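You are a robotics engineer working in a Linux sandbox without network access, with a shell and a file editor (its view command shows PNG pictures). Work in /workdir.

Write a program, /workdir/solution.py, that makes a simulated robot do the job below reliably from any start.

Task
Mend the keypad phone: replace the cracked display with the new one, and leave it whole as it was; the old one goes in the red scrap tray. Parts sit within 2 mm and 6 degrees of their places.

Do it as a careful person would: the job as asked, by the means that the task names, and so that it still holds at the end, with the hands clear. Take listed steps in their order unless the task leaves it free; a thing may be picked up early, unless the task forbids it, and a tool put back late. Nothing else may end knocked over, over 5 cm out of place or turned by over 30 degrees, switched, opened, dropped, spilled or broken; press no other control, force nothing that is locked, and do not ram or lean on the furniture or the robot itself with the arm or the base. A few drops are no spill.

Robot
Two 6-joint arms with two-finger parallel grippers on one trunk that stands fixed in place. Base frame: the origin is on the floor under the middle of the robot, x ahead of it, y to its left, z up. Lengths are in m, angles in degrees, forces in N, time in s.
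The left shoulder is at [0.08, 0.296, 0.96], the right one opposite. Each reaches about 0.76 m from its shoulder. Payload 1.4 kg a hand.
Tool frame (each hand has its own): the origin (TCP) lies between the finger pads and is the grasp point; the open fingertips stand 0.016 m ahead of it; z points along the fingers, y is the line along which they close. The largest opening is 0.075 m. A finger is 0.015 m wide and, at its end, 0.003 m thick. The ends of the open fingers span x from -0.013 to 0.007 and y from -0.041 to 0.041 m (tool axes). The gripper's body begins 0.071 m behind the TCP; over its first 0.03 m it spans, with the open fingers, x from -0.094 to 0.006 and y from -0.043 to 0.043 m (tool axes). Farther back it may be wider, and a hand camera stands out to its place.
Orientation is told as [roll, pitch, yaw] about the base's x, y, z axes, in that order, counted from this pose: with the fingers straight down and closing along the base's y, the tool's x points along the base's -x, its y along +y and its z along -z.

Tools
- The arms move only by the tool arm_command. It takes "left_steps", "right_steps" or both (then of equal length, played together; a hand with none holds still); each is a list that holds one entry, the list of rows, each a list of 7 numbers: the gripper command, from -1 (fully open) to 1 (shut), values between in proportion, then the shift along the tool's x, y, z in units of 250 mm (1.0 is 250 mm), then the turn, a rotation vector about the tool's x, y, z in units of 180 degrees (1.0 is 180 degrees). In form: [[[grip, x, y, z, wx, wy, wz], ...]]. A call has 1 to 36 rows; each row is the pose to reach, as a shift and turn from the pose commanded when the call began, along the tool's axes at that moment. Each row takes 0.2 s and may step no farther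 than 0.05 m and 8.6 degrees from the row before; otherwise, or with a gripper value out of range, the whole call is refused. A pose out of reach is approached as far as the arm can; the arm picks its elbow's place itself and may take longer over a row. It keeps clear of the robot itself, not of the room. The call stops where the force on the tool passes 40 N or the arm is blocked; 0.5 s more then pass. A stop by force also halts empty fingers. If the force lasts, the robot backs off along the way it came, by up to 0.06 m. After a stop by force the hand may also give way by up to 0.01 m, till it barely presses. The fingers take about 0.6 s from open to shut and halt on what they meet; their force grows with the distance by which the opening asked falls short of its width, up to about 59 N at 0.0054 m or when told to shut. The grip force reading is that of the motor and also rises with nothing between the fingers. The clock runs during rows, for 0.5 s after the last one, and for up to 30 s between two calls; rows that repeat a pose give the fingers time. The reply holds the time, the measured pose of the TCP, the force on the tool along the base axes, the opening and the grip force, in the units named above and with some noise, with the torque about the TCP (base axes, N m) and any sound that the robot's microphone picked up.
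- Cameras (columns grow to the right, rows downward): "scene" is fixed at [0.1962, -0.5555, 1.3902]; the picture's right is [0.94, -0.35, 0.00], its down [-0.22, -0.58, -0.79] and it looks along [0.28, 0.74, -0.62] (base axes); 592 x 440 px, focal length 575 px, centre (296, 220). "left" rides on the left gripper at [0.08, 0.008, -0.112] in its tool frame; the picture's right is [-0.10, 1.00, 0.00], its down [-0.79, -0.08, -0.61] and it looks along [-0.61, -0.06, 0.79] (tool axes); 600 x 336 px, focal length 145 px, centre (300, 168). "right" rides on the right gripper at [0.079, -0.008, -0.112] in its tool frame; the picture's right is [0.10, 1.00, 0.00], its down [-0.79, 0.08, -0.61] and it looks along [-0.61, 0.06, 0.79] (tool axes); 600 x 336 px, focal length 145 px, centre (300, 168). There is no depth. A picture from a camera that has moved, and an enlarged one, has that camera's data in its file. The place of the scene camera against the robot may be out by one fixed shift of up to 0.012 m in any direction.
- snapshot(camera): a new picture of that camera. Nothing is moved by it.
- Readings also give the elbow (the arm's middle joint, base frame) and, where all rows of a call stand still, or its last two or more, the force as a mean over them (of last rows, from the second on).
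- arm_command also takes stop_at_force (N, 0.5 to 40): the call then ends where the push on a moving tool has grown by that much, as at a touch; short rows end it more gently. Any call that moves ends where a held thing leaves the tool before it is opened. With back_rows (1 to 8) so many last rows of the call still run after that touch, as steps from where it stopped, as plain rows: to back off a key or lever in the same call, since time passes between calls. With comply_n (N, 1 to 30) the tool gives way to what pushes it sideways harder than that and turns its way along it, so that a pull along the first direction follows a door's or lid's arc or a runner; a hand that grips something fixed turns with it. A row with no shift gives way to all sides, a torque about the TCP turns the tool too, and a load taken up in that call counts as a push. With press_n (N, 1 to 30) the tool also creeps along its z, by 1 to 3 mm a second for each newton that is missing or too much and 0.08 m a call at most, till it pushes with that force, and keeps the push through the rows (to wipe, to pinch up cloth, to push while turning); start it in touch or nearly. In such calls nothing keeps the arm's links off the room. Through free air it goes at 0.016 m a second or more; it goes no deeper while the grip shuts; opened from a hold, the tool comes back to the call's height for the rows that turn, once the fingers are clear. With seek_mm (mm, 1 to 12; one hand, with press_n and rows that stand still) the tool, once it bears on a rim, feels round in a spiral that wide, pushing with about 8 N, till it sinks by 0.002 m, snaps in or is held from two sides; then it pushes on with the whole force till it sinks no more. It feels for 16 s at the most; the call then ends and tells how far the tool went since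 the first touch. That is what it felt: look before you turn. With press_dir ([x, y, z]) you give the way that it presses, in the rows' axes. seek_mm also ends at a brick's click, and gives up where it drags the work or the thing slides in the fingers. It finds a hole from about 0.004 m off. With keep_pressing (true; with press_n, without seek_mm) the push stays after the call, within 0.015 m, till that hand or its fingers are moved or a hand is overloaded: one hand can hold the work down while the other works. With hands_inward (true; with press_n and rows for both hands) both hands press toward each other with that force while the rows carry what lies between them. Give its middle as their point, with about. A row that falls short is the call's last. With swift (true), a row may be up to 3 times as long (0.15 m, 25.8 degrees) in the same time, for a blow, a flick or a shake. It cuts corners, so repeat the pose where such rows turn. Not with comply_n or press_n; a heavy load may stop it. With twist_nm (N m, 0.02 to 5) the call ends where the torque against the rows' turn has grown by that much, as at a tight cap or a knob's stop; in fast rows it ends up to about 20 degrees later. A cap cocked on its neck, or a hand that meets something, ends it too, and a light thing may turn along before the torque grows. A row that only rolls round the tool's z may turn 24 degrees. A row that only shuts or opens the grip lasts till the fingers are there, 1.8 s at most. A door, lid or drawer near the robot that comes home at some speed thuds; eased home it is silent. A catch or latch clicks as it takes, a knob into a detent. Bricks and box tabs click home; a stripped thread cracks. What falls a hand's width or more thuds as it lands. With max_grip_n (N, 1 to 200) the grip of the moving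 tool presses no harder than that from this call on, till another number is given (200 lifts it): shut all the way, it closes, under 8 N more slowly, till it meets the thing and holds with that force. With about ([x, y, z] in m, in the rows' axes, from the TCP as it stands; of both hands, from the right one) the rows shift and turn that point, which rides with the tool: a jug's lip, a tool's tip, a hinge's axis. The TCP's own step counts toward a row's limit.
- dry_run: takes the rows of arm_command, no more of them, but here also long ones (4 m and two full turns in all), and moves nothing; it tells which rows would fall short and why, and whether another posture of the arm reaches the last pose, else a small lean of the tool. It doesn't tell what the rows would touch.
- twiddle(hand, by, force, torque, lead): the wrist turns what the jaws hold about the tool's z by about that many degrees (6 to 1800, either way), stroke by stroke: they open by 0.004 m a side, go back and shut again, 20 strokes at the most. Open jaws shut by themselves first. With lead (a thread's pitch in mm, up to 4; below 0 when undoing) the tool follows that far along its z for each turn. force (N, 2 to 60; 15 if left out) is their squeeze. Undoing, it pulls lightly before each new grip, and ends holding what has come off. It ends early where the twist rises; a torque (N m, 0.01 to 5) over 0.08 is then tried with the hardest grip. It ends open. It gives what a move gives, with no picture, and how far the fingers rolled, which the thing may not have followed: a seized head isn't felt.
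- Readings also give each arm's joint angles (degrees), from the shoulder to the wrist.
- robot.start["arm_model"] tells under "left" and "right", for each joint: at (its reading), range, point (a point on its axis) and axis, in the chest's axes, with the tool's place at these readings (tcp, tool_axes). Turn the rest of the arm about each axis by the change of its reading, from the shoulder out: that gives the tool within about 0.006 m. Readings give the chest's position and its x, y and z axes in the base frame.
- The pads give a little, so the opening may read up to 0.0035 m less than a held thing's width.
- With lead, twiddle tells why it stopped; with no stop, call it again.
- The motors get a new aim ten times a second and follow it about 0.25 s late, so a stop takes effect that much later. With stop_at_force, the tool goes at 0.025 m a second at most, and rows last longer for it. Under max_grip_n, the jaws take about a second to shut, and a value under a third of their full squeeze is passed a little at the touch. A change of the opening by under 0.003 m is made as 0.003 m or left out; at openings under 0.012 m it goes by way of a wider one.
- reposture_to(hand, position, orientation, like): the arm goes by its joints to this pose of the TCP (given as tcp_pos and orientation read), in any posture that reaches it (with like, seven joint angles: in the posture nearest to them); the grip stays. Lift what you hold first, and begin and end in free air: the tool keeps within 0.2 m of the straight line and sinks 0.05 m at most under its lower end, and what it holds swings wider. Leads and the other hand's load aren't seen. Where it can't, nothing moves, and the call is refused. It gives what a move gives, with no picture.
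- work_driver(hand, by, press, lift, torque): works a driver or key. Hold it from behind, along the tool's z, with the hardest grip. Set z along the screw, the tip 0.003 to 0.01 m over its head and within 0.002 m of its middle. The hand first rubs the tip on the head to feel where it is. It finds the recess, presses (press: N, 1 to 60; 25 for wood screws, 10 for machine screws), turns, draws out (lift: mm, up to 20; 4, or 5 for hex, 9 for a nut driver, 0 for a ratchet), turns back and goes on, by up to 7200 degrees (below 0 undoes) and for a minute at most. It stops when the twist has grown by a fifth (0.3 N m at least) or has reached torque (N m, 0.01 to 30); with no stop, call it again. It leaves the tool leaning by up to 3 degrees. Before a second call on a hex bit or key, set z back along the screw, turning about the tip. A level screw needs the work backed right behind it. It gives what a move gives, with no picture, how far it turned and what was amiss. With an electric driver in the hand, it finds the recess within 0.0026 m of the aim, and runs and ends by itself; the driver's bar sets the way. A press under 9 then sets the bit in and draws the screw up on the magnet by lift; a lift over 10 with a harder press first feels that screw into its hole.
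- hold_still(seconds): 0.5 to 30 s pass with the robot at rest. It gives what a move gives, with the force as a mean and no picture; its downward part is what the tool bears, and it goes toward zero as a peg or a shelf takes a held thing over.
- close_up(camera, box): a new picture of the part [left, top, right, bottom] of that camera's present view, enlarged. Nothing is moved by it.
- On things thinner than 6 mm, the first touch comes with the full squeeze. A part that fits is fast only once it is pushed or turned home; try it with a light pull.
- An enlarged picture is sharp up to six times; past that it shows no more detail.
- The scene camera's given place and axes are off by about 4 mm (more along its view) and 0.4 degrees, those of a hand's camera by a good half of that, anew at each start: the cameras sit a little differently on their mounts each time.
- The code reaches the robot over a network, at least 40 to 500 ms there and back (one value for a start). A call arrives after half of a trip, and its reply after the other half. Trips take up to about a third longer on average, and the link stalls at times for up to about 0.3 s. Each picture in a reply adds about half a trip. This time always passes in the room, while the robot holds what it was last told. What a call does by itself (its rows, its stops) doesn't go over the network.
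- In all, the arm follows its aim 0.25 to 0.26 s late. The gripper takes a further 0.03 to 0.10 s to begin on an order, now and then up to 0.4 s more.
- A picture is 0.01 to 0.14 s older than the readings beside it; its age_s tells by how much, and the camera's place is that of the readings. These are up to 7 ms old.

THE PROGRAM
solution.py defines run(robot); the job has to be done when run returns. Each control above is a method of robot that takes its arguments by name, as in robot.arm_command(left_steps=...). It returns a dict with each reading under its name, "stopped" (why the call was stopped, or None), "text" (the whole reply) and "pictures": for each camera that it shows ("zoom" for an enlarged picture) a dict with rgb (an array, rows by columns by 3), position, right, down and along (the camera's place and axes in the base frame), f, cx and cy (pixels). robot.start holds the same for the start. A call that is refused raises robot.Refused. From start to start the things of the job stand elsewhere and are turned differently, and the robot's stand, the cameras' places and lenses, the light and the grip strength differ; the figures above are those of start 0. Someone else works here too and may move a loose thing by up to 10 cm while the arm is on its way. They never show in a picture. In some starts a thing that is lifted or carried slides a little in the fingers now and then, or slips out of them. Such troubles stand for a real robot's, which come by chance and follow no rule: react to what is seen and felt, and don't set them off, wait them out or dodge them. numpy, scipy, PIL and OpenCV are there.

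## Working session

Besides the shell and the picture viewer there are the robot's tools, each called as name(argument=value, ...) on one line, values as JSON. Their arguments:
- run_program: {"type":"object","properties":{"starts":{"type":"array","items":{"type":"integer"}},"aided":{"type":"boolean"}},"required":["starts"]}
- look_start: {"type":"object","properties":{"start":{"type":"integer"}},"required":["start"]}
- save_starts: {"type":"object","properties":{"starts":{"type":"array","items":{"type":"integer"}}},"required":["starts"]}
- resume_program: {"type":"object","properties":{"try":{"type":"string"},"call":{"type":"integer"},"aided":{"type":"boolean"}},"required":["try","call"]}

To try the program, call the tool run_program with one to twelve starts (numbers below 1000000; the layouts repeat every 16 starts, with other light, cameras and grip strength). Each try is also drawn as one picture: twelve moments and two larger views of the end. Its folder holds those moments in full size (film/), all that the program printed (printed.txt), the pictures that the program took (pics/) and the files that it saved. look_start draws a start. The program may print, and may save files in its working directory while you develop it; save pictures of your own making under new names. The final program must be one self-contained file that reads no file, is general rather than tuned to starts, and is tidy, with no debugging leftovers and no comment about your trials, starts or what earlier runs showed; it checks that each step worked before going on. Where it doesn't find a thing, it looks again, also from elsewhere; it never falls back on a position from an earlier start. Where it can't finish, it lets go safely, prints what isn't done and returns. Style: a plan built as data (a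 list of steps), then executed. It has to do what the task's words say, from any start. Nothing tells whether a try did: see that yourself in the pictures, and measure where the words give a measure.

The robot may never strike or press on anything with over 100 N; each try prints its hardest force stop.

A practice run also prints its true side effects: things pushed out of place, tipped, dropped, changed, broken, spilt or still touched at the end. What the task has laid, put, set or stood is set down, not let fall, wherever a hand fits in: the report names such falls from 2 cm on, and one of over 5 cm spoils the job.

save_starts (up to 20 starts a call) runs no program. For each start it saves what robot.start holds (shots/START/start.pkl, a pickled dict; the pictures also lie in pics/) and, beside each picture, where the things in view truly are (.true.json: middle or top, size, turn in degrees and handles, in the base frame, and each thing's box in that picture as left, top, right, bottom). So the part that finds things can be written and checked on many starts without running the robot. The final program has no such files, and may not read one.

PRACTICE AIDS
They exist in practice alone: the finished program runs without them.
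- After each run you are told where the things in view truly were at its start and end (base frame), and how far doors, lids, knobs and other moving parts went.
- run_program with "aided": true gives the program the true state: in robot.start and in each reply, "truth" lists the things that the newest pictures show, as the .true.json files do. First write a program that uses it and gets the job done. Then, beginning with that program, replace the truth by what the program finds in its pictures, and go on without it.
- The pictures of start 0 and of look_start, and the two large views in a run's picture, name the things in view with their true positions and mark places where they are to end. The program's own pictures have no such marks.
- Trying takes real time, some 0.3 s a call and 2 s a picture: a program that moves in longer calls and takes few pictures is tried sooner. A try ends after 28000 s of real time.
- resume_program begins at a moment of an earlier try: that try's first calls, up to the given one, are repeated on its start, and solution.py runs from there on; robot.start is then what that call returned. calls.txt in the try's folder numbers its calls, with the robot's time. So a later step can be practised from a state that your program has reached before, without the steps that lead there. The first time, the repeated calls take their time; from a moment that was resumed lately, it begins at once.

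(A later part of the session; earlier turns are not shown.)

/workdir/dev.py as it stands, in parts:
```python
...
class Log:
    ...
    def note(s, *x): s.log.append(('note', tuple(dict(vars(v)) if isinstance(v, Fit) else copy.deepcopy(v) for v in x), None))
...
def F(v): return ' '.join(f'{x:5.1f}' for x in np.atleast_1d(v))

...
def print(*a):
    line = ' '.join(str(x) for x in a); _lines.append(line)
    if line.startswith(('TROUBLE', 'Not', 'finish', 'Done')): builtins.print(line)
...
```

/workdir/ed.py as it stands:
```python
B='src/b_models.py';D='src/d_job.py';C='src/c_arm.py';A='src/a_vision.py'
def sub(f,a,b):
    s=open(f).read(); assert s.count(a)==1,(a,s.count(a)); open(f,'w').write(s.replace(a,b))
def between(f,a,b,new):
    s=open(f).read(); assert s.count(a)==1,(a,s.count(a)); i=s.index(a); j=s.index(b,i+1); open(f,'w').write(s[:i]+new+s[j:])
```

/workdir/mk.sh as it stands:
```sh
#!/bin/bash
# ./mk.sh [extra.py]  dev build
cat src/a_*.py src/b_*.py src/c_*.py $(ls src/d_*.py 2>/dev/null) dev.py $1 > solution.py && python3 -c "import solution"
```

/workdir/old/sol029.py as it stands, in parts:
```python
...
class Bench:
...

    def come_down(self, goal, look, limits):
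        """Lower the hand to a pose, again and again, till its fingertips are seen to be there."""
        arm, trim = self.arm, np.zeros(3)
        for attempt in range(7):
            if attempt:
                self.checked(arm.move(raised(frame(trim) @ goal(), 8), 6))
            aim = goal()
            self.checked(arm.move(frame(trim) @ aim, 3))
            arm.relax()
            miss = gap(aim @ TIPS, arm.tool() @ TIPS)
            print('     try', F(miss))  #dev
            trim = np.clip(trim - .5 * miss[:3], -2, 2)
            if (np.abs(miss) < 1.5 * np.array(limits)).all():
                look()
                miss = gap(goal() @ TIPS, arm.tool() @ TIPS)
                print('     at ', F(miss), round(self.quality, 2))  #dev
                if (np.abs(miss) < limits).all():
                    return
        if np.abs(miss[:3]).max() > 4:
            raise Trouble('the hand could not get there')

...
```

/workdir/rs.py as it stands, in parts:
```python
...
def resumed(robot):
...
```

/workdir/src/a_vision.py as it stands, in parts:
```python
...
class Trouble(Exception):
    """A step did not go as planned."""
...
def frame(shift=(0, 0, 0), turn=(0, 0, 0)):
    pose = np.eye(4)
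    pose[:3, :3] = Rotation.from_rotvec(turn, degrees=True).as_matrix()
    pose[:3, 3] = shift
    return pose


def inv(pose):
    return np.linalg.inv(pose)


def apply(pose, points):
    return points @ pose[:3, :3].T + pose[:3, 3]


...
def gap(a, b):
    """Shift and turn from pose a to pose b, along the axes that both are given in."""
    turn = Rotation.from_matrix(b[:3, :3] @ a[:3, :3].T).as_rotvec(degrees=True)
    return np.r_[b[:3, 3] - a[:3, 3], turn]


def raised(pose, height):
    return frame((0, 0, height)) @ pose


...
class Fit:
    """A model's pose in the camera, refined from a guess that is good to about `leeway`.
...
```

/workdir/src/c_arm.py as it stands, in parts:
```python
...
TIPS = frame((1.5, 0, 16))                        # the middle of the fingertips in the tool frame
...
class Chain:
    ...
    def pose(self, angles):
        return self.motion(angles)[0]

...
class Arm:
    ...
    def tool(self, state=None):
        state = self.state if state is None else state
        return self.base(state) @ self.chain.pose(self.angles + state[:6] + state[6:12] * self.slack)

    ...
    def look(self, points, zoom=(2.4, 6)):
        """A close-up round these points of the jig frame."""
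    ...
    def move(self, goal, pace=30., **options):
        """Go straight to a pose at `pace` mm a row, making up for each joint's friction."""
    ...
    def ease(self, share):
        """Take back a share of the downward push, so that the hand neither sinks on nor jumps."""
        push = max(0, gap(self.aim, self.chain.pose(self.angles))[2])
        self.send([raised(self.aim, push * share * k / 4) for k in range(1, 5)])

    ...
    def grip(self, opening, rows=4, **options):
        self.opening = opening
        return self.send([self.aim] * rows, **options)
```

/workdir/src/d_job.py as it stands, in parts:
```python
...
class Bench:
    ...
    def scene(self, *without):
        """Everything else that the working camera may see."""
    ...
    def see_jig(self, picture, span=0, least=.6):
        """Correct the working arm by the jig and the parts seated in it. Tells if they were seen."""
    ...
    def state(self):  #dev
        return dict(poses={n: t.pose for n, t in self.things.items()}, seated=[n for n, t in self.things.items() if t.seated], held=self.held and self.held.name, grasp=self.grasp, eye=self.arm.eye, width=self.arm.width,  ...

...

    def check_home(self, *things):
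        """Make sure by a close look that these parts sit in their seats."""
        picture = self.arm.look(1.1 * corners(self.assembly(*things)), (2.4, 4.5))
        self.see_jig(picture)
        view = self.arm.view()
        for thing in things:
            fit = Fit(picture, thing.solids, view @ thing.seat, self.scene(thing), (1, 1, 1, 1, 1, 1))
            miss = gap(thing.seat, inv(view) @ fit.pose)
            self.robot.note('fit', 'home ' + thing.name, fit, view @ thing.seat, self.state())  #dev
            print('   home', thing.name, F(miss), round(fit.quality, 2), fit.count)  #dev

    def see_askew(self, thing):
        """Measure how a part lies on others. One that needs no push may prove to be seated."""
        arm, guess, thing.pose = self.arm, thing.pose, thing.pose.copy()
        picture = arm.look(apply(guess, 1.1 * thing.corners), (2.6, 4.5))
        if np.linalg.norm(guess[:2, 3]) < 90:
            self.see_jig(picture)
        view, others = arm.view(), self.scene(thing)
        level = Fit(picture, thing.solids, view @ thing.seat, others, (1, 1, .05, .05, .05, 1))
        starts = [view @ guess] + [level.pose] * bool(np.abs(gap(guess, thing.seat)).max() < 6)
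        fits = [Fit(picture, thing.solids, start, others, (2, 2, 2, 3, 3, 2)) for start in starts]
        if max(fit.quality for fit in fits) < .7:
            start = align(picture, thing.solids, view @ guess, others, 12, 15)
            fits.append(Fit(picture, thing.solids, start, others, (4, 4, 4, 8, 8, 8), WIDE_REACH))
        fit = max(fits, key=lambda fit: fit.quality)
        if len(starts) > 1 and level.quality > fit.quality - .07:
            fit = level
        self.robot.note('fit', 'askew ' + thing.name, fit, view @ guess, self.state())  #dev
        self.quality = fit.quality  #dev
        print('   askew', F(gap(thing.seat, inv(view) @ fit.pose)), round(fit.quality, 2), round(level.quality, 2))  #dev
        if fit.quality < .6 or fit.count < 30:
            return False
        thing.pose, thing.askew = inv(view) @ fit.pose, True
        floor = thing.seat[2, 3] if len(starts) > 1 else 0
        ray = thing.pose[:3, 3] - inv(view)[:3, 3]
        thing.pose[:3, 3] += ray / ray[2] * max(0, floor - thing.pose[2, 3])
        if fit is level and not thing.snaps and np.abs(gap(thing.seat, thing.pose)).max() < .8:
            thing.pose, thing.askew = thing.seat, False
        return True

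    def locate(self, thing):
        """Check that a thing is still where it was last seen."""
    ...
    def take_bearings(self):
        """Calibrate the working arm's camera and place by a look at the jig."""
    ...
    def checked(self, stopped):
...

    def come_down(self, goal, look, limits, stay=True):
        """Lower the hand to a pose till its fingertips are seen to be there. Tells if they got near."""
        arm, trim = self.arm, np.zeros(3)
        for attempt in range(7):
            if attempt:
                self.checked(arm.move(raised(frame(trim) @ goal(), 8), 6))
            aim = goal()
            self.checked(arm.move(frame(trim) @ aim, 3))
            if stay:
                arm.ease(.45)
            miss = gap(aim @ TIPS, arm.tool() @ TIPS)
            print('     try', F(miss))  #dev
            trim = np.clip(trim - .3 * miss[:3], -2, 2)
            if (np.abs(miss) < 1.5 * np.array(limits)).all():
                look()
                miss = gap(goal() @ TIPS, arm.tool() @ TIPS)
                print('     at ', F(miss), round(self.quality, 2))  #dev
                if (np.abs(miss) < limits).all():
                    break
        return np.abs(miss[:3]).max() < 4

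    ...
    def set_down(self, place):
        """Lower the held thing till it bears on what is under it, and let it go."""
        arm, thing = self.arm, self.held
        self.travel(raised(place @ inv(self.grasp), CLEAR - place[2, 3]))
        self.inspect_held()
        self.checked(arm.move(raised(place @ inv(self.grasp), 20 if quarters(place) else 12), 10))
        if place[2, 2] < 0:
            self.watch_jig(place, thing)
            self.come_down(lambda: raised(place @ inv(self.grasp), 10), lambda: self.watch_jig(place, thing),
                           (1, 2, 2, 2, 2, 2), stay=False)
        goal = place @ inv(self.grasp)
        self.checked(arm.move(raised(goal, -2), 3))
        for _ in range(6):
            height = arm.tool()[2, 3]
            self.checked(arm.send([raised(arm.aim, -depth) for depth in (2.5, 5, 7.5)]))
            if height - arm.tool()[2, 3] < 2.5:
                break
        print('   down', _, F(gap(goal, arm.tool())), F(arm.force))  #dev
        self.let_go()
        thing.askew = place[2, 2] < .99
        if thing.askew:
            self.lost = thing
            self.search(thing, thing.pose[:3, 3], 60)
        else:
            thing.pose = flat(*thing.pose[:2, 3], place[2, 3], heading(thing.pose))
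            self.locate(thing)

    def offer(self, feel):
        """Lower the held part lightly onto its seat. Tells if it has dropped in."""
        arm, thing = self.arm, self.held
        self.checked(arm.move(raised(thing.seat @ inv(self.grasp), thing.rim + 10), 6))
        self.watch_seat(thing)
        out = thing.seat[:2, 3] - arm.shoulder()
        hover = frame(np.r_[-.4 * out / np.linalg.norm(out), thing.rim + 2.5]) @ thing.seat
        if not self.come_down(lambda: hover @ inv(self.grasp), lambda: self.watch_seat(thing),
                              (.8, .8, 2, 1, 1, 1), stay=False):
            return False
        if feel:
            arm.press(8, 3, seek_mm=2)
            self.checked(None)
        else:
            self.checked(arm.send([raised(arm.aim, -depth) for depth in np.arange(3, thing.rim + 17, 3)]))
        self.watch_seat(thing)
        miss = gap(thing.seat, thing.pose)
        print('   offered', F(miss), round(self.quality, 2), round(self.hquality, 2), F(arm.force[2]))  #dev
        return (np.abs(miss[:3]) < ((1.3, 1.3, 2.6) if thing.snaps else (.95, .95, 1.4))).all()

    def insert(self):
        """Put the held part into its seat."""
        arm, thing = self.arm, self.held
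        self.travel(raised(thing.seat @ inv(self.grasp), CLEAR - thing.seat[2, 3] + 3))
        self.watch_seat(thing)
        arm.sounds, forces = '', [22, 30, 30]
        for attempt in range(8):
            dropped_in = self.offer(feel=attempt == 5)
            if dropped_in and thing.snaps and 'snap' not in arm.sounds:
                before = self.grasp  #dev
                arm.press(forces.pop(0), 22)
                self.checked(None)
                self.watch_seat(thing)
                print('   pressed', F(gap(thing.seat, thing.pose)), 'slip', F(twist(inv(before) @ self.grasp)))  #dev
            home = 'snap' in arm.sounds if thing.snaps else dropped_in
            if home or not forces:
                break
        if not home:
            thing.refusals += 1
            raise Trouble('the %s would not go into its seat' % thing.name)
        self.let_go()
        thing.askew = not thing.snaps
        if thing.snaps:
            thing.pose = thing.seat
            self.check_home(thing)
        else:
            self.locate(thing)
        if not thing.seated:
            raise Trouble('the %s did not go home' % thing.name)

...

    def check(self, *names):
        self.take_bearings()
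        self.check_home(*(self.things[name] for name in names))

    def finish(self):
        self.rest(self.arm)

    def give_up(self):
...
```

```bash
cd /workdir && python3 lg.py 049_start123 192 201; cat rs.py; cat x6.py | head -20
```

```text
192 arm_ l 4 | [0.4466, 0.0427, 0.7919] [2.5, -3.6, -89.7] [-0.5, 0.2, 0.9] 0.0508  
193 arm_ l 3 | [0.4472, 0.047, 0.7953] [2.3, -3.5, -89.2] [0.9, -0.1, -2.5] 0.0508  
194 arm_ l 4 | [0.4485, 0.0466, 0.7893] [2.5, -3.8, -89.0] [3.8, -3.3, 1.0] 0.0508  
195 arm_ l 4 | [0.4484, 0.0468, 0.7892] [2.5, -3.8, -89.0] [2.7, -2.4, 1.2] 0.0508  
196 arm_ l 4 | [0.4466, 0.045, 0.7981] [2.5, -3.5, -89.3] [0.3, 0.7, -1.3] 0.0508  
197 arm_ l 5 | [0.4455, 0.044, 0.7904] [2.1, -3.4, -89.5] [-1.1, 1.2, 0.9] 0.0508  
198 arm_ l 4 | [0.4453, 0.044, 0.7905] [2.1, -3.4, -89.5] [-1.5, 1.7, 0.1] 0.0508  
200 arm_ l 7 max_grip_n=20 | [0.4466, 0.0435, 0.7892] [2.5, -3.5, -89.7] [0.4, -0.2, 1.0] 0.0352  
201 arm_ l 4 | [0.4422, 0.0447, 0.7895] [1.3, -3.5, -89.6] [-1.4, 1.5, 1.7] 0.0512  
# python3 rs.py RUN CALL x.py : state after call CALL -> solution.py with resumed(robot)
import sys,importlib.util,pickle,base64,zlib,subprocess,glob,numpy as np
from rp import *
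run,call,x=sys.argv[1],int(sys.argv[2]),sys.argv[3]
sp=importlib.util.spec_from_file_location('old',glob.glob('runs/'+run)[0]+'/solution.py');M=importlib.util.module_from_spec(sp);sp.loader.exec_module(M)
b=replay(run,M,call);print('replayed',b.robot.n)
st=dict(b.robot.start);st['pictures']={k:dict(v,rgb=np.zeros_like(v['rgb'])) for k,v in st['pictures'].items()}
S=dict(start=st,arms=[{k:v for k,v in vars(a).items() if k not in('robot','chain','lens')} for a in b.arms],arm=b.arms.index(b.arm),
 things={n:(t.pose,t.seated) for n,t in b.things.items()},extra={n:{k:v for k,v in vars(t).items() if k in('askew','hold','refusals','turned')} for n,t in b.things.items()},held=b.held and b.held.name,grasp=b.grasp,spots=b.spots,blocked=b.blocked)
open('_x.py','w').write('import base64,zlib\nSTATE=%r\n'%base64.b64encode(zlib.compress(pickle.dumps(S))).decode()+'''
def resumed(robot):
    S=pickle.loads(zlib.decompress(base64.b64decode(STATE)));robot=Log(robot);robot.start=robot.last=S['start'];b=Bench(robot)
    for a,d in zip(b.arms,S['arms']): vars(a).update(d)
    b.arm=b.arms[S['arm']]
    for n,d in S['extra'].items():
        if d.get('turned'): b.things[n].pose=np.eye(4);b.things[n].turn()
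        vars(b.things[n]).update({k:d[k] for k in('askew','hold','refusals') if k in d})
    for n,(p,s) in S['things'].items(): b.things[n].pose=b.things[n].seat if s else p
    b.held=S['held'] and b.things[S['held']];b.grasp=S['grasp'];b.spots=S['spots'];b.blocked=S['blocked']
    return robot,b
'''+open(x).read())
subprocess.run(['./mk.sh','_x.py'])
def run(robot):
    robot, b = resumed(robot)
    thing=b.held
    def tr(tag):
        r=robot.snapshot(camera='scene');t=[x for x in r['truth'] if x['name']==thing.name]
        print(tag,robot.last['clock'],t and F([(-.015 - t[0]['centre'][1]) * 1000, (t[0]['centre'][0] - .45) * 1000, t[0]['centre'][2] * 1000 - 740, t[0]['yaw'] + 90, t[0]['tilt']]))
    def sure(f):
        for attempt in range(4):
            try:
                if attempt: b.recover()
                return f()
            except (Trouble, robot.Refused) as t: print('TROUBLE', robot.n, t)
    def lean(slant,d):
        foot=frame((19,0,0))
        places=[flat(0,0,0,end)@frame((72.5+d,0,8),(0,slant,0))@frame((-19,0,0)) for end in (0,180)]
        places=[flat(0,0,0,end)@frame((72.5+d,0,8),(0,slant,0))@frame((-19,0,0)) for end in (0,180)]
        ways=b.ways_to_carry(thing);place=min(places,key=lambda p:b.easiest(ways,p)[0])
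        b.take(thing,place);arm=b.arm
        b.travel(raised(place @ inv(b.grasp), CLEAR - place[2, 3]));b.inspect_held()
        arm.move(raised(place @ inv(b.grasp), 20), 10);b.watch_jig(place, thing)
```

```bash
cd /workdir && cat > x7.py <<'E'
def run(robot):
    robot, b = resumed(robot)
    arm=b.arm
    def tr(tag): builtins.print(tag,F(arm.tool()[:3,3]),np.round(arm.angles,2),F(arm.width))
    tr('start');o=arm.opening
    arm.grip(o,rows=1);tr('hold1')
    arm.grip(o,rows=7);tr('hold7')
    arm.grip(o,rows=7);tr('hold7')
    arm.grip(42,rows=4);tr('narrow')
    arm.grip(0,rows=7,max_grip_n=20);tr('grip')
E
python3 rs.py 049_start123 199 x7.py
```

```text
replayed 199
```

resume_program(try="049_start123", call=199)

```text
start 123: the program ran to its end; ended at 307 s after 5 calls; force stops 0; side effects: kp body is still touched; picture: runs/050_start123/film.png
truly, at the start (base frame, m): new display middle [0.344, 0.187, 0.755], turned -89.0 degrees; keypad middle [0.45, 0.01, 0.775], turned -90.0 degrees; keypad phone body middle [0.45, 0.035, 0.766], turned -90.0 degrees; blue front cover middle [0.45, 0.035, 0.774], turned -90.0 degrees; yellow guard middle [0.45, 0.088, 0.773], turned -90.0 degrees; yellow guard middle [0.45, -0.018, 0.773], turned -90.0 degrees; cracked display middle [0.45, 0.059, 0.771], turned -90.0 degrees; red scrap tray inside top [0.47, -0.265, 0.744], turned -90.0 degrees; display rest board middle [0.344, 0.187, 0.746], turned -93.0 degrees; phone repair leaflet middle [0.628, 0.09, 0.873], turned -84.0 degrees; red scrap tray middle [0.47, -0.265, 0.751], turned -90.0 degrees
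truly, at the end (base frame, m): new display middle [0.344, 0.187, 0.755], turned -89.0 degrees; keypad middle [0.453, 0.153, 0.745], turned -90.0 degrees; keypad phone body middle [0.45, 0.035, 0.766], turned -90.0 degrees; steel retainer middle [0.453, 0.259, 0.743], turned -90.0 degrees; blue front cover middle [0.351, 0.037, 0.744], turned -90.0 degrees; yellow guard middle [0.451, 0.206, 0.747], turned -90.0 degrees; yellow guard middle [0.45, -0.084, 0.747], turned -90.0 degrees; cracked display middle [0.45, 0.059, 0.771], turned -90.0 degrees; red scrap tray inside top [0.47, -0.265, 0.744], turned -90.0 degrees; display rest board middle [0.344, 0.187, 0.746], turned -93.0 degrees; phone repair leaflet middle [0.628, 0.09, 0.873], turned -84.0 degrees; aluminium plunger middle [0.346, -0.591, 0.781], turned -90.0 degrees; red scrap tray middle [0.47, -0.265, 0.751], turned -90.0 degrees; aluminium plunger middle [0.402, -0.591, 0.781], turned -90.0 degrees; green cartridge middle [0.458, -0.591, 0.789], turned -90.0 degrees; aluminium plunger middle [0.346, -0.643, 0.781], turned -90.0 degrees
start -23.1  -1.1  48.3 [ 37.4   54.24  68.33  53.7   88.6  -52.05]  50.8
hold1 -22.4   0.2  46.9 [ 37.26  54.22  68.69  52.99  88.62 -52.21]  35.2
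hold7 -22.4   0.2  46.9 [ 37.26  54.22  68.69  52.99  88.62 -52.21]  35.2
hold7 -22.4   0.2  46.9 [ 37.26  54.22  68.69  52.99  88.62 -52.21]  35.2
narrow -22.5   0.0  46.8 [ 37.29  54.22  68.72  52.99  88.61 -52.19]  42.0
grip -22.4   0.2  46.9 [ 37.37  54.23  68.68  52.99  88.71 -52.21]  35.2
```

```bash
cd /workdir && sed -i 's/o=arm.opening/o=51/' x7.py && python3 rs.py 049_start123 199 x7.py
```

```text
replayed 199
```

resume_program(try="049_start123", call=199)

```text
start 123: the program ran to its end; ended at 306 s after 5 calls; force stops 0; side effects: kp body is still touched; picture: runs/051_start123/film.png
truly, at the start (base frame, m): new display middle [0.344, 0.187, 0.755], turned -89.0 degrees; keypad middle [0.45, 0.01, 0.775], turned -90.0 degrees; keypad phone body middle [0.45, 0.035, 0.766], turned -90.0 degrees; blue front cover middle [0.45, 0.035, 0.774], turned -90.0 degrees; yellow guard middle [0.45, 0.088, 0.773], turned -90.0 degrees; yellow guard middle [0.45, -0.018, 0.773], turned -90.0 degrees; cracked display middle [0.45, 0.059, 0.771], turned -90.0 degrees; red scrap tray inside top [0.47, -0.265, 0.744], turned -90.0 degrees; display rest board middle [0.344, 0.187, 0.746], turned -93.0 degrees; phone repair leaflet middle [0.628, 0.09, 0.873], turned -84.0 degrees; red scrap tray middle [0.47, -0.265, 0.751], turned -90.0 degrees
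truly, at the end (base frame, m): new display middle [0.344, 0.187, 0.755], turned -89.0 degrees; keypad middle [0.453, 0.153, 0.745], turned -90.0 degrees; keypad phone body middle [0.45, 0.035, 0.766], turned -90.0 degrees; steel retainer middle [0.453, 0.259, 0.743], turned -90.0 degrees; blue front cover middle [0.351, 0.037, 0.744], turned -90.0 degrees; yellow guard middle [0.451, 0.206, 0.747], turned -90.0 degrees; yellow guard middle [0.45, -0.084, 0.747], turned -90.0 degrees; cracked display middle [0.45, 0.059, 0.771], turned -90.0 degrees; red scrap tray inside top [0.47, -0.265, 0.744], turned -90.0 degrees; display rest board middle [0.344, 0.187, 0.746], turned -93.0 degrees; phone repair leaflet middle [0.628, 0.09, 0.873], turned -84.0 degrees; aluminium plunger middle [0.346, -0.591, 0.781], turned -90.0 degrees; red scrap tray middle [0.47, -0.265, 0.751], turned -90.0 degrees; aluminium plunger middle [0.402, -0.591, 0.781], turned -90.0 degrees; green cartridge middle [0.458, -0.591, 0.789], turned -90.0 degrees; aluminium plunger middle [0.346, -0.643, 0.781], turned -90.0 degrees
start -23.1  -1.1  48.3 [ 37.4   54.24  68.33  53.7   88.6  -52.05]  50.8
hold1 -23.0  -0.9  48.2 [ 37.35  54.26  68.31  53.68  88.61 -52.08]  50.8
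hold7 -23.0  -0.9  48.1 [ 37.36  54.28  68.3   53.7   88.61 -52.12]  50.8
hold7 -23.0  -0.9  48.1 [ 37.36  54.28  68.3   53.7   88.61 -52.12]  50.8
narrow -23.0  -0.5  46.9 [ 37.4   54.24  68.69  53.21  88.71 -52.2 ]  41.8
grip -22.6   0.2  46.9 [ 37.38  54.25  68.65  53.05  88.79 -52.2 ]  35.2
```

```bash
cd /workdir && cat > /tmp/e3.py <<'E'
from ed import *
between(D,"    def come_down(self, goal, look, limits, stay=True):","            miss = gap(aim @ TIPS","""    def come_down(self, goal, look, limits):
        \"\"\"Lower the hand to a pose till its fingertips are seen to be there. Tells if they got near.

        Moving fingers shake the joints loose, so open ones are closed a little before the look.
        \"\"\"
        arm, opening, trim = self.arm, self.arm.opening, np.zeros(3)
        for attempt in range(7):
            if attempt:
                arm.opening = opening
                self.checked(arm.move(raised(frame(trim) @ goal(), 8), 6))
            aim = goal()
            self.checked(arm.move(frame(trim) @ aim, 3))
            if self.held is None:
                arm.opening = opening - 8
                arm.ease(.45)
""")
sub(D,"(1, 2, 2, 2, 2, 2), stay=False)","(1, 2, 2, 2, 2, 2))")
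sub(D,"(.8, .8, 2, 1, 1, 1), stay=False)","(.8, .8, 2, 1, 1, 1))")
between(D,"    def check_home(self, *things):","    def see_askew(","""    def is_home(self, thing):
        \"\"\"Whether a close look shows a part in its seat.\"\"\"
        picture = self.arm.look(apply(thing.seat, 1.1 * thing.corners), (2.6, 4.5))
        self.see_jig(picture)
        view = self.arm.view()
        fit = Fit(picture, thing.solids, view @ thing.seat, self.scene(thing), np.ones(6))
        self.robot.note('fit', 'home ' + thing.name, fit, view @ thing.seat, self.state())  #dev
        print('   home', thing.name, F(gap(thing.seat, inv(view) @ fit.pose)), round(fit.quality, 2), fit.count)  #dev
        return fit.quality > .45 and np.abs(gap(thing.seat, inv(view) @ fit.pose)[:3]).max() < 1.5

""")
between(D,"""        thing.askew = not thing.snaps
""","        if not thing.seated:","""        if thing.snaps:
            thing.pose = thing.seat
        thing.askew = not (thing.snaps and self.is_home(thing))
        if thing.askew:
            thing.pose = thing.pose.copy()
            self.locate(thing)
""")
between(D,"    def check(self, *names):","    def finish(","""    def check(self, *names):
        self.take_bearings()
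        for name in names:
            if not self.is_home(self.things[name]):
                raise Trouble('the %s does not show in its seat' % name)

""")
E
python3 /tmp/e3.py; ./mk.sh
```

```text
(no output)
```

run_program(starts=[118,123,128,129,130,131,133,134,135,136,139,141])

```text
start 118: the program ran to its end; ended at 964 s after 594 calls; force stops 0; side effects: none; picture: runs/052_start118/film.png
truly, at the start (base frame, m): new display middle [0.402, 0.251, 0.755], turned -102.0 degrees; keypad middle [0.5, 0.11, 0.775], turned -90.0 degrees; keypad phone body middle [0.5, 0.135, 0.766], turned -90.0 degrees; steel retainer middle [0.5, 0.155, 0.772], turned -90.0 degrees; blue front cover middle [0.5, 0.135, 0.774], turned -90.0 degrees; yellow guard middle [0.5, 0.188, 0.773], turned -90.0 degrees; yellow guard middle [0.5, 0.082, 0.773], turned -90.0 degrees; cracked display middle [0.5, 0.159, 0.771], turned -90.0 degrees; red scrap tray inside top [0.52, -0.165, 0.744], turned -90.0 degrees; display rest board middle [0.402, 0.251, 0.746], turned -106.0 degrees; red scrap tray middle [0.52, -0.165, 0.751], turned -90.0 degrees; phone repair leaflet middle [0.671, 0.146, 0.873], turned -92.0 degrees
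truly, at the end (base frame, m): new display middle [0.5, 0.159, 0.771], turned -90.0 degrees; keypad middle [0.5, 0.11, 0.775], turned -90.0 degrees; keypad phone body middle [0.5, 0.135, 0.766], turned -90.0 degrees; steel retainer middle [0.5, 0.155, 0.772], turned -90.0 degrees; blue front cover middle [0.5, 0.135, 0.774], turned -90.0 degrees; yellow guard middle [0.5, 0.188, 0.773], turned -90.0 degrees; yellow guard middle [0.5, 0.082, 0.773], turned -91.0 degrees; cracked display middle [0.524, -0.165, 0.746], turned -90.0 degrees; red scrap tray inside top [0.52, -0.165, 0.744], turned -90.0 degrees; aluminium plunger middle [0.396, -0.491, 0.781], turned -90.0 degrees; display rest board middle [0.402, 0.251, 0.746], turned -106.0 degrees; aluminium plunger middle [0.452, -0.491, 0.781], turned -90.0 degrees; aluminium plunger middle [0.396, -0.543, 0.781], turned -90.0 degrees; aluminium plunger middle [0.452, -0.543, 0.781], turned -90.0 degrees; green cartridge middle [0.508, -0.491, 0.789], turned -90.0 degrees; cartridge board middle [0.48, -0.515, 0.749], turned -90.0 degrees
TROUBLE 260 the new display did not go home
TROUBLE 351 the new display would not go into its seat
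finish 593 954.8 101

start 123: the program ran to its end; ended at 749 s after 506 calls; force stops 0; side effects: none; picture: runs/052_start123/film.png
truly, at the start (base frame, m): new display middle [0.344, 0.187, 0.755], turned -89.0 degrees; keypad middle [0.45, 0.01, 0.775], turned -90.0 degrees; keypad phone body middle [0.45, 0.035, 0.766], turned -90.0 degrees; blue front cover middle [0.45, 0.035, 0.774], turned -90.0 degrees; yellow guard middle [0.45, 0.088, 0.773], turned -90.0 degrees; yellow guard middle [0.45, -0.018, 0.773], turned -90.0 degrees; cracked display middle [0.45, 0.059, 0.771], turned -90.0 degrees; red scrap tray inside top [0.47, -0.265, 0.744], turned -90.0 degrees; display rest board middle [0.344, 0.187, 0.746], turned -93.0 degrees; phone repair leaflet middle [0.628, 0.09, 0.873], turned -84.0 degrees; red scrap tray middle [0.47, -0.265, 0.751], turned -90.0 degrees
truly, at the end (base frame, m): new display middle [0.45, 0.059, 0.771], turned -90.0 degrees; keypad middle [0.45, 0.01, 0.775], turned -90.0 degrees; keypad phone body middle [0.45, 0.035, 0.766], turned -90.0 degrees; blue front cover middle [0.45, 0.035, 0.774], turned -90.0 degrees; yellow guard middle [0.45, 0.088, 0.773], turned -90.0 degrees; yellow guard middle [0.45, -0.018, 0.773], turned -90.0 degrees; cracked display middle [0.47, -0.267, 0.746], turned -90.0 degrees; red scrap tray inside top [0.47, -0.265, 0.744], turned -90.0 degrees; display rest board middle [0.344, 0.187, 0.746], turned -93.0 degrees; aluminium plunger middle [0.346, -0.591, 0.781], turned -90.0 degrees; red scrap tray middle [0.47, -0.265, 0.751], turned -90.0 degrees; aluminium plunger middle [0.402, -0.591, 0.781], turned -90.0 degrees; green cartridge middle [0.458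, -0.591, 0.789], turned -90.0 degrees; aluminium plunger middle [0.346, -0.643, 0.781], turned -90.0 degrees; aluminium plunger middle [0.402, -0.643, 0.781], turned -90.0 degrees; cartridge board middle [0.43, -0.615, 0.749], turned -90.0 degrees
TROUBLE 195 the fingers missed the cracked display
finish 505 739.1 76

start 128: the program ran to its end; ended at 748 s after 460 calls; force stops 0; side effects: none; picture: runs/052_start128/film.png
truly, at the start (base frame, m): new display middle [0.478, 0.289, 0.755], turned -99.0 degrees; keypad middle [0.5, 0.11, 0.775], turned -90.0 degrees; keypad phone body middle [0.5, 0.135, 0.766], turned -90.0 degrees; blue front cover middle [0.5, 0.135, 0.774], turned -90.0 degrees; yellow guard middle [0.5, 0.188, 0.773], turned -90.0 degrees; yellow guard middle [0.5, 0.082, 0.773], turned -90.0 degrees; cracked display middle [0.5, 0.159, 0.771], turned -90.0 degrees; red scrap tray inside top [0.52, -0.165, 0.744], turned -90.0 degrees; display rest board middle [0.478, 0.289, 0.746], turned -103.0 degrees; red scrap tray middle [0.52, -0.165, 0.751], turned -90.0 degrees; phone repair leaflet middle [0.696, 0.065, 0.873], turned -90.0 degrees
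truly, at the end (base frame, m): new display middle [0.5, 0.159, 0.771], turned -90.0 degrees; keypad middle [0.5, 0.11, 0.775], turned -90.0 degrees; keypad phone body middle [0.5, 0.135, 0.766], turned -90.0 degrees; steel retainer middle [0.5, 0.155, 0.772], turned -90.0 degrees; blue front cover middle [0.5, 0.135, 0.774], turned -90.0 degrees; yellow guard middle [0.5, 0.188, 0.773], turned -90.0 degrees; yellow guard middle [0.5, 0.082, 0.773], turned -90.0 degrees; cracked display middle [0.521, -0.165, 0.746], turned -90.0 degrees; red scrap tray inside top [0.52, -0.165, 0.744], turned -90.0 degrees; aluminium plunger middle [0.396, -0.491, 0.781], turned -90.0 degrees; aluminium plunger middle [0.396, -0.543, 0.781], turned -90.0 degrees; display rest board middle [0.478, 0.289, 0.746], turned -103.0 degrees; aluminium plunger middle [0.452, -0.543, 0.781], turned -90.0 degrees; cartridge board middle [0.48, -0.515, 0.749], turned -90.0 degrees; red cartridge middle [0.508, -0.543, 0.789], turned -90.0 degrees; blue cartridge middle [0.564, -0.491, 0.789], turned -90.0 degrees
finish 459 738.3 87

start 129: the program ran to its end; ended at 612 s after 447 calls; force stops 0; side effects: none; picture: runs/052_start129/film.png
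truly, at the start (base frame, m): new display middle [0.291, 0.145, 0.755], turned -80.0 degrees; keypad middle [0.4, 0.06, 0.775], turned -90.0 degrees; keypad phone body middle [0.4, 0.085, 0.766], turned -90.0 degrees; blue front cover middle [0.4, 0.085, 0.774], turned -90.0 degrees; yellow guard middle [0.4, 0.138, 0.773], turned -90.0 degrees; yellow guard middle [0.4, 0.032, 0.773], turned -90.0 degrees; cracked display middle [0.4, 0.109, 0.771], turned -90.0 degrees; red scrap tray inside top [0.42, -0.215, 0.744], turned -90.0 degrees; display rest board middle [0.291, 0.145, 0.746], turned -84.0 degrees; red scrap tray middle [0.42, -0.215, 0.751], turned -90.0 degrees; phone repair leaflet middle [0.58, 0.083, 0.873], turned -94.0 degrees
truly, at the end (base frame, m): new display middle [0.4, 0.109, 0.771], turned -90.0 degrees; keypad middle [0.4, 0.06, 0.775], turned -90.0 degrees; keypad phone body middle [0.4, 0.085, 0.766], turned -90.0 degrees; steel retainer middle [0.4, 0.105, 0.772], turned -90.0 degrees; blue front cover middle [0.4, 0.085, 0.774], turned -90.0 degrees; yellow guard middle [0.4, 0.138, 0.773], turned -90.0 degrees; yellow guard middle [0.4, 0.032, 0.773], turned -90.0 degrees; cracked display middle [0.425, -0.215, 0.746], turned -90.0 degrees; red scrap tray inside top [0.424, -0.215, 0.744], turned -90.0 degrees; aluminium plunger middle [0.296, -0.541, 0.781], turned -90.0 degrees; aluminium plunger middle [0.352, -0.541, 0.781], turned -90.0 degrees; green cartridge middle [0.408, -0.541, 0.789], turned -90.0 degrees; display rest board middle [0.291, 0.145, 0.746], turned -84.0 degrees; aluminium plunger middle [0.296, -0.593, 0.781], turned -90.0 degrees; red scrap tray middle [0.424, -0.215, 0.751], turned -90.0 degrees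; aluminium plunger middle [0.352, -0.593, 0.781], turned -90.0 degrees
finish 446 604.0 71

start 130: the program ran to its end; ended at 695 s after 502 calls; force stops 0; side effects: none; picture: runs/052_start130/film.png
truly, at the start (base frame, m): new display middle [0.278, 0.222, 0.755], turned -68.0 degrees; keypad middle [0.4, 0.06, 0.775], turned -90.0 degrees; keypad phone body middle [0.4, 0.085, 0.766], turned -90.0 degrees; steel retainer middle [0.4, 0.105, 0.772], turned -90.0 degrees; blue front cover middle [0.4, 0.085, 0.774], turned -90.0 degrees; yellow guard middle [0.4, 0.138, 0.773], turned -90.0 degrees; yellow guard middle [0.4, 0.032, 0.773], turned -90.0 degrees; cracked display middle [0.4, 0.109, 0.771], turned -90.0 degrees; red scrap tray inside top [0.42, -0.215, 0.744], turned -90.0 degrees; display rest board middle [0.278, 0.222, 0.746], turned -72.0 degrees; red scrap tray middle [0.42, -0.215, 0.751], turned -90.0 degrees; phone repair leaflet middle [0.578, 0.081, 0.873], turned -87.0 degrees
truly, at the end (base frame, m): new display middle [0.4, 0.109, 0.771], turned -90.0 degrees; keypad middle [0.4, 0.06, 0.775], turned -90.0 degrees; keypad phone body middle [0.4, 0.085, 0.766], turned -90.0 degrees; steel retainer middle [0.4, 0.105, 0.772], turned -90.0 degrees; blue front cover middle [0.4, 0.085, 0.774], turned -90.0 degrees; yellow guard middle [0.4, 0.138, 0.773], turned -90.0 degrees; yellow guard middle [0.4, 0.032, 0.773], turned -90.0 degrees; cracked display middle [0.422, -0.215, 0.746], turned -90.0 degrees; red scrap tray inside top [0.42, -0.215, 0.744], turned -90.0 degrees; display rest board middle [0.278, 0.222, 0.746], turned -72.0 degrees; aluminium plunger middle [0.296, -0.541, 0.781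], turned -90.0 degrees; aluminium plunger middle [0.352, -0.541, 0.781], turned -90.0 degrees; green cartridge middle [0.408, -0.541, 0.789], turned -90.0 degrees; red scrap tray middle [0.42, -0.215, 0.751], turned -90.0 degrees; aluminium plunger middle [0.296, -0.593, 0.781], turned -90.0 degrees; aluminium plunger middle [0.352, -0.593, 0.781], turned -90.0 degrees
TROUBLE 358 the keypad was not where it had been
finish 501 686.9 78

start 131: the program ran to its end; ended at 646 s after 445 calls; force stops 0; side effects: none; picture: runs/052_start131/film.png
truly, at the start (base frame, m): new display middle [0.274, 0.233, 0.755], turned -69.0 degrees; keypad middle [0.4, 0.01, 0.775], turned -90.0 degrees; keypad phone body middle [0.4, 0.035, 0.766], turned -90.0 degrees; steel retainer middle [0.4, 0.054, 0.772], turned -90.0 degrees; blue front cover middle [0.4, 0.035, 0.774], turned -90.0 degrees; yellow guard middle [0.4, 0.088, 0.773], turned -90.0 degrees; yellow guard middle [0.4, -0.018, 0.773], turned -90.0 degrees; cracked display middle [0.4, 0.059, 0.771], turned -90.0 degrees; red scrap tray inside top [0.42, -0.265, 0.744], turned -90.0 degrees; display rest board middle [0.274, 0.233, 0.746], turned -73.0 degrees; phone repair leaflet middle [0.557, 0.075, 0.873], turned -89.0 degrees; red scrap tray middle [0.42, -0.265, 0.751], turned -90.0 degrees
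truly, at the end (base frame, m): new display middle [0.4, 0.059, 0.771], turned -90.0 degrees; keypad middle [0.4, 0.01, 0.775], turned -90.0 degrees; keypad phone body middle [0.4, 0.035, 0.766], turned -90.0 degrees; steel retainer middle [0.4, 0.054, 0.772], turned -90.0 degrees; blue front cover middle [0.4, 0.035, 0.774], turned -90.0 degrees; yellow guard middle [0.4, 0.088, 0.773], turned -90.0 degrees; yellow guard middle [0.4, -0.018, 0.773], turned -90.0 degrees; cracked display middle [0.419, -0.266, 0.746], turned -90.0 degrees; red scrap tray inside top [0.42, -0.265, 0.744], turned -90.0 degrees; display rest board middle [0.274, 0.233, 0.746], turned -73.0 degrees; red scrap tray middle [0.42, -0.265, 0.751], turned -90.0 degrees; aluminium plunger middle [0.296, -0.591, 0.781], turned -90.0 degrees; aluminium plunger middle [0.352, -0.591, 0.781], turned -90.0 degrees; green cartridge middle [0.408, -0.591, 0.789], turned -90.0 degrees; aluminium plunger middle [0.296, -0.643, 0.781], turned -90.0 degrees; aluminium plunger middle [0.352, -0.643, 0.781], turned -90.0 degrees
finish 444 636.4 70

start 133: the program ran to its end; ended at 714 s after 476 calls; force stops 0; side effects: none; picture: runs/052_start133/film.png
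truly, at the start (base frame, m): new display middle [0.389, 0.213, 0.755], turned -91.0 degrees; keypad middle [0.45, -0.04, 0.775], turned -90.0 degrees; keypad phone body middle [0.45, -0.015, 0.766], turned -90.0 degrees; blue front cover middle [0.45, -0.015, 0.774], turned -90.0 degrees; yellow guard middle [0.45, 0.038, 0.773], turned -90.0 degrees; yellow guard middle [0.45, -0.068, 0.773], turned -90.0 degrees; cracked display middle [0.45, 0.009, 0.771], turned -90.0 degrees; red scrap tray inside top [0.47, -0.315, 0.744], turned -90.0 degrees; display rest board middle [0.389, 0.213, 0.746], turned -95.0 degrees; red scrap tray middle [0.47, -0.315, 0.751], turned -90.0 degrees; phone repair leaflet middle [0.612, -0.005, 0.873], turned -92.0 degrees
truly, at the end (base frame, m): new display middle [0.45, 0.009, 0.771], turned -90.0 degrees; keypad middle [0.45, -0.04, 0.775], turned -90.0 degrees; keypad phone body middle [0.45, -0.015, 0.766], turned -90.0 degrees; steel retainer middle [0.45, 0.004, 0.772], turned -90.0 degrees; blue front cover middle [0.45, -0.015, 0.774], turned -90.0 degrees; yellow guard middle [0.45, 0.038, 0.773], turned -90.0 degrees; yellow guard middle [0.45, -0.068, 0.773], turned -90.0 degrees; cracked display middle [0.471, -0.32, 0.746], turned -91.0 degrees; red scrap tray inside top [0.47, -0.315, 0.744], turned -90.0 degrees; display rest board middle [0.389, 0.213, 0.746], turned -95.0 degrees; red scrap tray middle [0.47, -0.315, 0.751], turned -90.0 degrees; aluminium plunger middle [0.346, -0.641, 0.781], turned -90.0 degrees; aluminium plunger middle [0.402, -0.641, 0.781], turned -90.0 degrees; green cartridge middle [0.458, -0.641, 0.789], turned -90.0 degrees; aluminium plunger middle [0.346, -0.693, 0.781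], turned -90.0 degrees; aluminium plunger middle [0.402, -0.693, 0.781], turned -90.0 degrees
finish 475 704.5 87

start 134: the program ran to its end; ended at 841 s after 485 calls; force stops 0; side effects: none; picture: runs/052_start134/film.png
truly, at the start (base frame, m): new display middle [0.402, 0.251, 0.755], turned -102.0 degrees; keypad middle [0.5, 0.11, 0.775], turned -90.0 degrees; keypad phone body middle [0.5, 0.135, 0.766], turned -90.0 degrees; steel retainer middle [0.5, 0.155, 0.772], turned -90.0 degrees; blue front cover middle [0.5, 0.135, 0.774], turned -90.0 degrees; yellow guard middle [0.5, 0.188, 0.773], turned -90.0 degrees; yellow guard middle [0.5, 0.082, 0.773], turned -90.0 degrees; cracked display middle [0.5, 0.159, 0.771], turned -90.0 degrees; red scrap tray inside top [0.52, -0.165, 0.744], turned -90.0 degrees; display rest board middle [0.402, 0.251, 0.746], turned -106.0 degrees; red scrap tray middle [0.52, -0.165, 0.751], turned -90.0 degrees; phone repair leaflet middle [0.671, 0.146, 0.873], turned -92.0 degrees
truly, at the end (base frame, m): new display middle [0.5, 0.159, 0.771], turned -90.0 degrees; keypad middle [0.5, 0.11, 0.775], turned -90.0 degrees; keypad phone body middle [0.5, 0.135, 0.766], turned -90.0 degrees; steel retainer middle [0.5, 0.155, 0.772], turned -90.0 degrees; blue front cover middle [0.5, 0.135, 0.774], turned -90.0 degrees; yellow guard middle [0.5, 0.188, 0.773], turned -90.0 degrees; yellow guard middle [0.5, 0.082, 0.773], turned -90.0 degrees; cracked display middle [0.522, -0.164, 0.746], turned -90.0 degrees; red scrap tray inside top [0.52, -0.165, 0.744], turned -90.0 degrees; aluminium plunger middle [0.396, -0.491, 0.781], turned -90.0 degrees; display rest board middle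 [0.402, 0.251, 0.746], turned -106.0 degrees; aluminium plunger middle [0.452, -0.491, 0.781], turned -90.0 degrees; aluminium plunger middle [0.396, -0.543, 0.781], turned -90.0 degrees; aluminium plunger middle [0.452, -0.543, 0.781], turned -90.0 degrees; green cartridge middle [0.508, -0.491, 0.789], turned -90.0 degrees; cartridge board middle [0.48, -0.515, 0.749], turned -90.0 degrees
TROUBLE 214 the cracked display was not where it had been
finish 484 830.8 101

start 135: the program ran to its end; ended at 603 s after 444 calls; force stops 0; side effects: none; picture: runs/052_start135/film.png
truly, at the start (base frame, m): new display middle [0.393, 0.247, 0.755], turned -89.0 degrees; keypad middle [0.4, 0.01, 0.775], turned -90.0 degrees; keypad phone body middle [0.4, 0.035, 0.766], turned -90.0 degrees; blue front cover middle [0.4, 0.035, 0.774], turned -90.0 degrees; yellow guard middle [0.4, 0.088, 0.773], turned -90.0 degrees; yellow guard middle [0.4, -0.018, 0.773], turned -90.0 degrees; cracked display middle [0.4, 0.059, 0.771], turned -90.0 degrees; red scrap tray inside top [0.42, -0.265, 0.744], turned -90.0 degrees; display rest board middle [0.393, 0.247, 0.746], turned -93.0 degrees; red scrap tray middle [0.42, -0.265, 0.751], turned -90.0 degrees; phone repair leaflet middle [0.575, 0.058, 0.873], turned -91.0 degrees
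truly, at the end (base frame, m): new display middle [0.4, 0.059, 0.771], turned -90.0 degrees; keypad middle [0.4, 0.01, 0.775], turned -90.0 degrees; keypad phone body middle [0.4, 0.035, 0.766], turned -90.0 degrees; blue front cover middle [0.4, 0.035, 0.774], turned -90.0 degrees; yellow guard middle [0.4, 0.088, 0.773], turned -90.0 degrees; yellow guard middle [0.4, -0.018, 0.773], turned -90.0 degrees; cracked display middle [0.418, -0.281, 0.746], turned -91.0 degrees; red scrap tray inside top [0.42, -0.265, 0.744], turned -90.0 degrees; display rest board middle [0.393, 0.247, 0.746], turned -93.0 degrees; red scrap tray middle [0.42, -0.265, 0.751], turned -90.0 degrees; aluminium plunger middle [0.296, -0.591, 0.781], turned -90.0 degrees; aluminium plunger middle [0.352, -0.591, 0.781], turned -90.0 degrees; green cartridge middle [0.408, -0.591, 0.789], turned -90.0 degrees; aluminium plunger middle [0.296, -0.643, 0.781], turned -90.0 degrees; aluminium plunger middle [0.352, -0.643, 0.781], turned -90.0 degrees; blue cartridge middle [0.464, -0.591, 0.789], turned -90.0 degrees
TROUBLE 200 the fingers missed the cracked display
finish 443 594.1 68

start 136: the program ran to its end; ended at 1970 s after 1254 calls; force stops 0; side effects: none; picture: runs/052_start136/film.png
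truly, at the start (base frame, m): new display middle [0.344, 0.187, 0.755], turned -70.0 degrees; keypad middle [0.45, 0.06, 0.775], turned -90.0 degrees; keypad phone body middle [0.45, 0.085, 0.766], turned -90.0 degrees; steel retainer middle [0.45, 0.104, 0.772], turned -90.0 degrees; blue front cover middle [0.45, 0.085, 0.774], turned -90.0 degrees; yellow guard middle [0.45, 0.138, 0.773], turned -90.0 degrees; yellow guard middle [0.45, 0.032, 0.773], turned -90.0 degrees; cracked display middle [0.45, 0.109, 0.771], turned -90.0 degrees; red scrap tray inside top [0.47, -0.215, 0.744], turned -90.0 degrees; display rest board middle [0.344, 0.187, 0.746], turned -74.0 degrees; red scrap tray middle [0.47, -0.215, 0.751], turned -90.0 degrees; phone repair leaflet middle [0.618, 0.109, 0.873], turned -94.0 degrees
truly, at the end (base frame, m): new display middle [0.45, 0.109, 0.771], turned -90.0 degrees; keypad middle [0.45, 0.06, 0.775], turned -90.0 degrees; keypad phone body middle [0.45, 0.085, 0.766], turned -90.0 degrees; blue front cover middle [0.45, 0.085, 0.774], turned -90.0 degrees; yellow guard middle [0.45, 0.261, 0.744], turned -90.0 degrees; yellow guard middle [0.451, 0.205, 0.747], turned -90.0 degrees; cracked display middle [0.471, -0.215, 0.746], turned -90.0 degrees; red scrap tray inside top [0.47, -0.215, 0.744], turned -90.0 degrees; aluminium plunger middle [0.346, -0.541, 0.781], turned -90.0 degrees; display rest board middle [0.344, 0.187, 0.746], turned -74.0 degrees; aluminium plunger middle [0.402, -0.541, 0.781], turned -90.0 degrees; aluminium plunger middle [0.346, -0.593, 0.781], turned -90.0 degrees; green cartridge middle [0.458, -0.541, 0.789], turned -90.0 degrees; red scrap tray middle [0.47, -0.215, 0.751], turned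 -90.0 degrees; aluminium plunger middle [0.402, -0.593, 0.781], turned -90.0 degrees; cartridge board middle [0.43, -0.565, 0.749], turned -90.0 degrees
TROUBLE 409 the top guard was not where it had been
TROUBLE 519 the top guard would not go into its seat
TROUBLE 579 the top guard would not go into its seat
TROUBLE 650 the top guard would not go into its seat
TROUBLE 746 the top guard would not go into its seat
TROUBLE 842 the top guard would not go into its seat
TROUBLE 980 the top guard would not go into its seat
TROUBLE 1050 the top guard would not go into its seat
TROUBLE 1159 the top guard would not go into its seat
TROUBLE 1239 the top guard would not go into its seat
Not done: put_on top guard; put_on bottom guard; check cover; finish

start 139: the program ran to its end; ended at 804 s after 507 calls; force stops 0; side effects: none; picture: runs/052_start139/film.png
truly, at the start (base frame, m): new display middle [0.344, 0.187, 0.755], turned -89.0 degrees; keypad middle [0.45, 0.01, 0.775], turned -90.0 degrees; keypad phone body middle [0.45, 0.035, 0.766], turned -90.0 degrees; blue front cover middle [0.45, 0.035, 0.774], turned -90.0 degrees; yellow guard middle [0.45, 0.088, 0.773], turned -90.0 degrees; yellow guard middle [0.45, -0.018, 0.773], turned -90.0 degrees; cracked display middle [0.45, 0.059, 0.771], turned -90.0 degrees; red scrap tray inside top [0.47, -0.265, 0.744], turned -90.0 degrees; display rest board middle [0.344, 0.187, 0.746], turned -93.0 degrees; red scrap tray middle [0.47, -0.265, 0.751], turned -90.0 degrees; phone repair leaflet middle [0.628, 0.09, 0.873], turned -84.0 degrees
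truly, at the end (base frame, m): new display middle [0.45, 0.059, 0.771], turned -90.0 degrees; keypad middle [0.45, 0.01, 0.775], turned -90.0 degrees; keypad phone body middle [0.45, 0.035, 0.766], turned -90.0 degrees; blue front cover middle [0.45, 0.035, 0.774], turned -90.0 degrees; yellow guard middle [0.45, 0.088, 0.773], turned -90.0 degrees; yellow guard middle [0.45, -0.018, 0.773], turned -91.0 degrees; cracked display middle [0.47, -0.266, 0.746], turned -90.0 degrees; red scrap tray inside top [0.47, -0.265, 0.744], turned -90.0 degrees; display rest board middle [0.344, 0.187, 0.746], turned -93.0 degrees; aluminium plunger middle [0.346, -0.591, 0.781], turned -90.0 degrees; red scrap tray middle [0.47, -0.265, 0.751], turned -90.0 degrees; aluminium plunger middle [0.402, -0.591, 0.781], turned -90.0 degrees; green cartridge middle [0.458, -0.591, 0.789], turned -90.0 degrees; aluminium plunger middle [0.346, -0.643, 0.781], turned -90.0 degrees; aluminium plunger middle [0.402, -0.643, 0.781], turned -90.0 degrees; cartridge board middle [0.43, -0.615, 0.749], turned -90.0 degrees
finish 506 792.9 79

start 141: the program ran to its end; ended at 867 s after 596 calls; force stops 0; side effects: none; picture: runs/052_start141/film.png
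truly, at the start (base frame, m): new display middle [0.406, 0.118, 0.755], turned -91.0 degrees; keypad middle [0.45, -0.09, 0.775], turned -90.0 degrees; keypad phone body middle [0.45, -0.065, 0.766], turned -90.0 degrees; blue front cover middle [0.45, -0.065, 0.774], turned -90.0 degrees; yellow guard middle [0.45, -0.012, 0.773], turned -90.0 degrees; yellow guard middle [0.45, -0.118, 0.773], turned -90.0 degrees; cracked display middle [0.45, -0.041, 0.771], turned -90.0 degrees; red scrap tray inside top [0.47, -0.365, 0.744], turned -90.0 degrees; display rest board middle [0.406, 0.118, 0.746], turned -95.0 degrees; red scrap tray middle [0.47, -0.365, 0.751], turned -90.0 degrees; phone repair leaflet middle [0.635, -0.049, 0.873], turned -90.0 degrees
truly, at the end (base frame, m): new display middle [0.45, -0.041, 0.771], turned -90.0 degrees; keypad middle [0.45, -0.09, 0.775], turned -90.0 degrees; keypad phone body middle [0.45, -0.065, 0.766], turned -90.0 degrees; steel retainer middle [0.45, -0.046, 0.772], turned -90.0 degrees; blue front cover middle [0.45, -0.065, 0.774], turned -90.0 degrees; yellow guard middle [0.45, -0.012, 0.773], turned -90.0 degrees; yellow guard middle [0.45, -0.118, 0.773], turned -91.0 degrees; cracked display middle [0.471, -0.366, 0.746], turned -90.0 degrees; red scrap tray inside top [0.47, -0.365, 0.744], turned -90.0 degrees; red scrap tray middle [0.47, -0.365, 0.751], turned -90.0 degrees; display rest board middle [0.405, 0.118, 0.746], turned -94.0 degrees; aluminium plunger middle [0.346, -0.691, 0.781], turned -90.0 degrees; aluminium plunger middle [0.402, -0.691, 0.781], turned -90.0 degrees; green cartridge middle [0.458, -0.691, 0.789], turned -90.0 degrees; aluminium plunger middle [0.346, -0.743,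 0.781], turned -90.0 degrees; aluminium plunger middle [0.402, -0.743, 0.781], turned -90.0 degrees
truly, parts that move: light switch rocker turns from -7 (shut) to 7 (open) degrees: 7 at the start, 7 to 7 on the way, 7 at the end
TROUBLE 333 the new display would not go into its seat
TROUBLE 497 the top guard was not where it had been
finish 595 858.5 109
```

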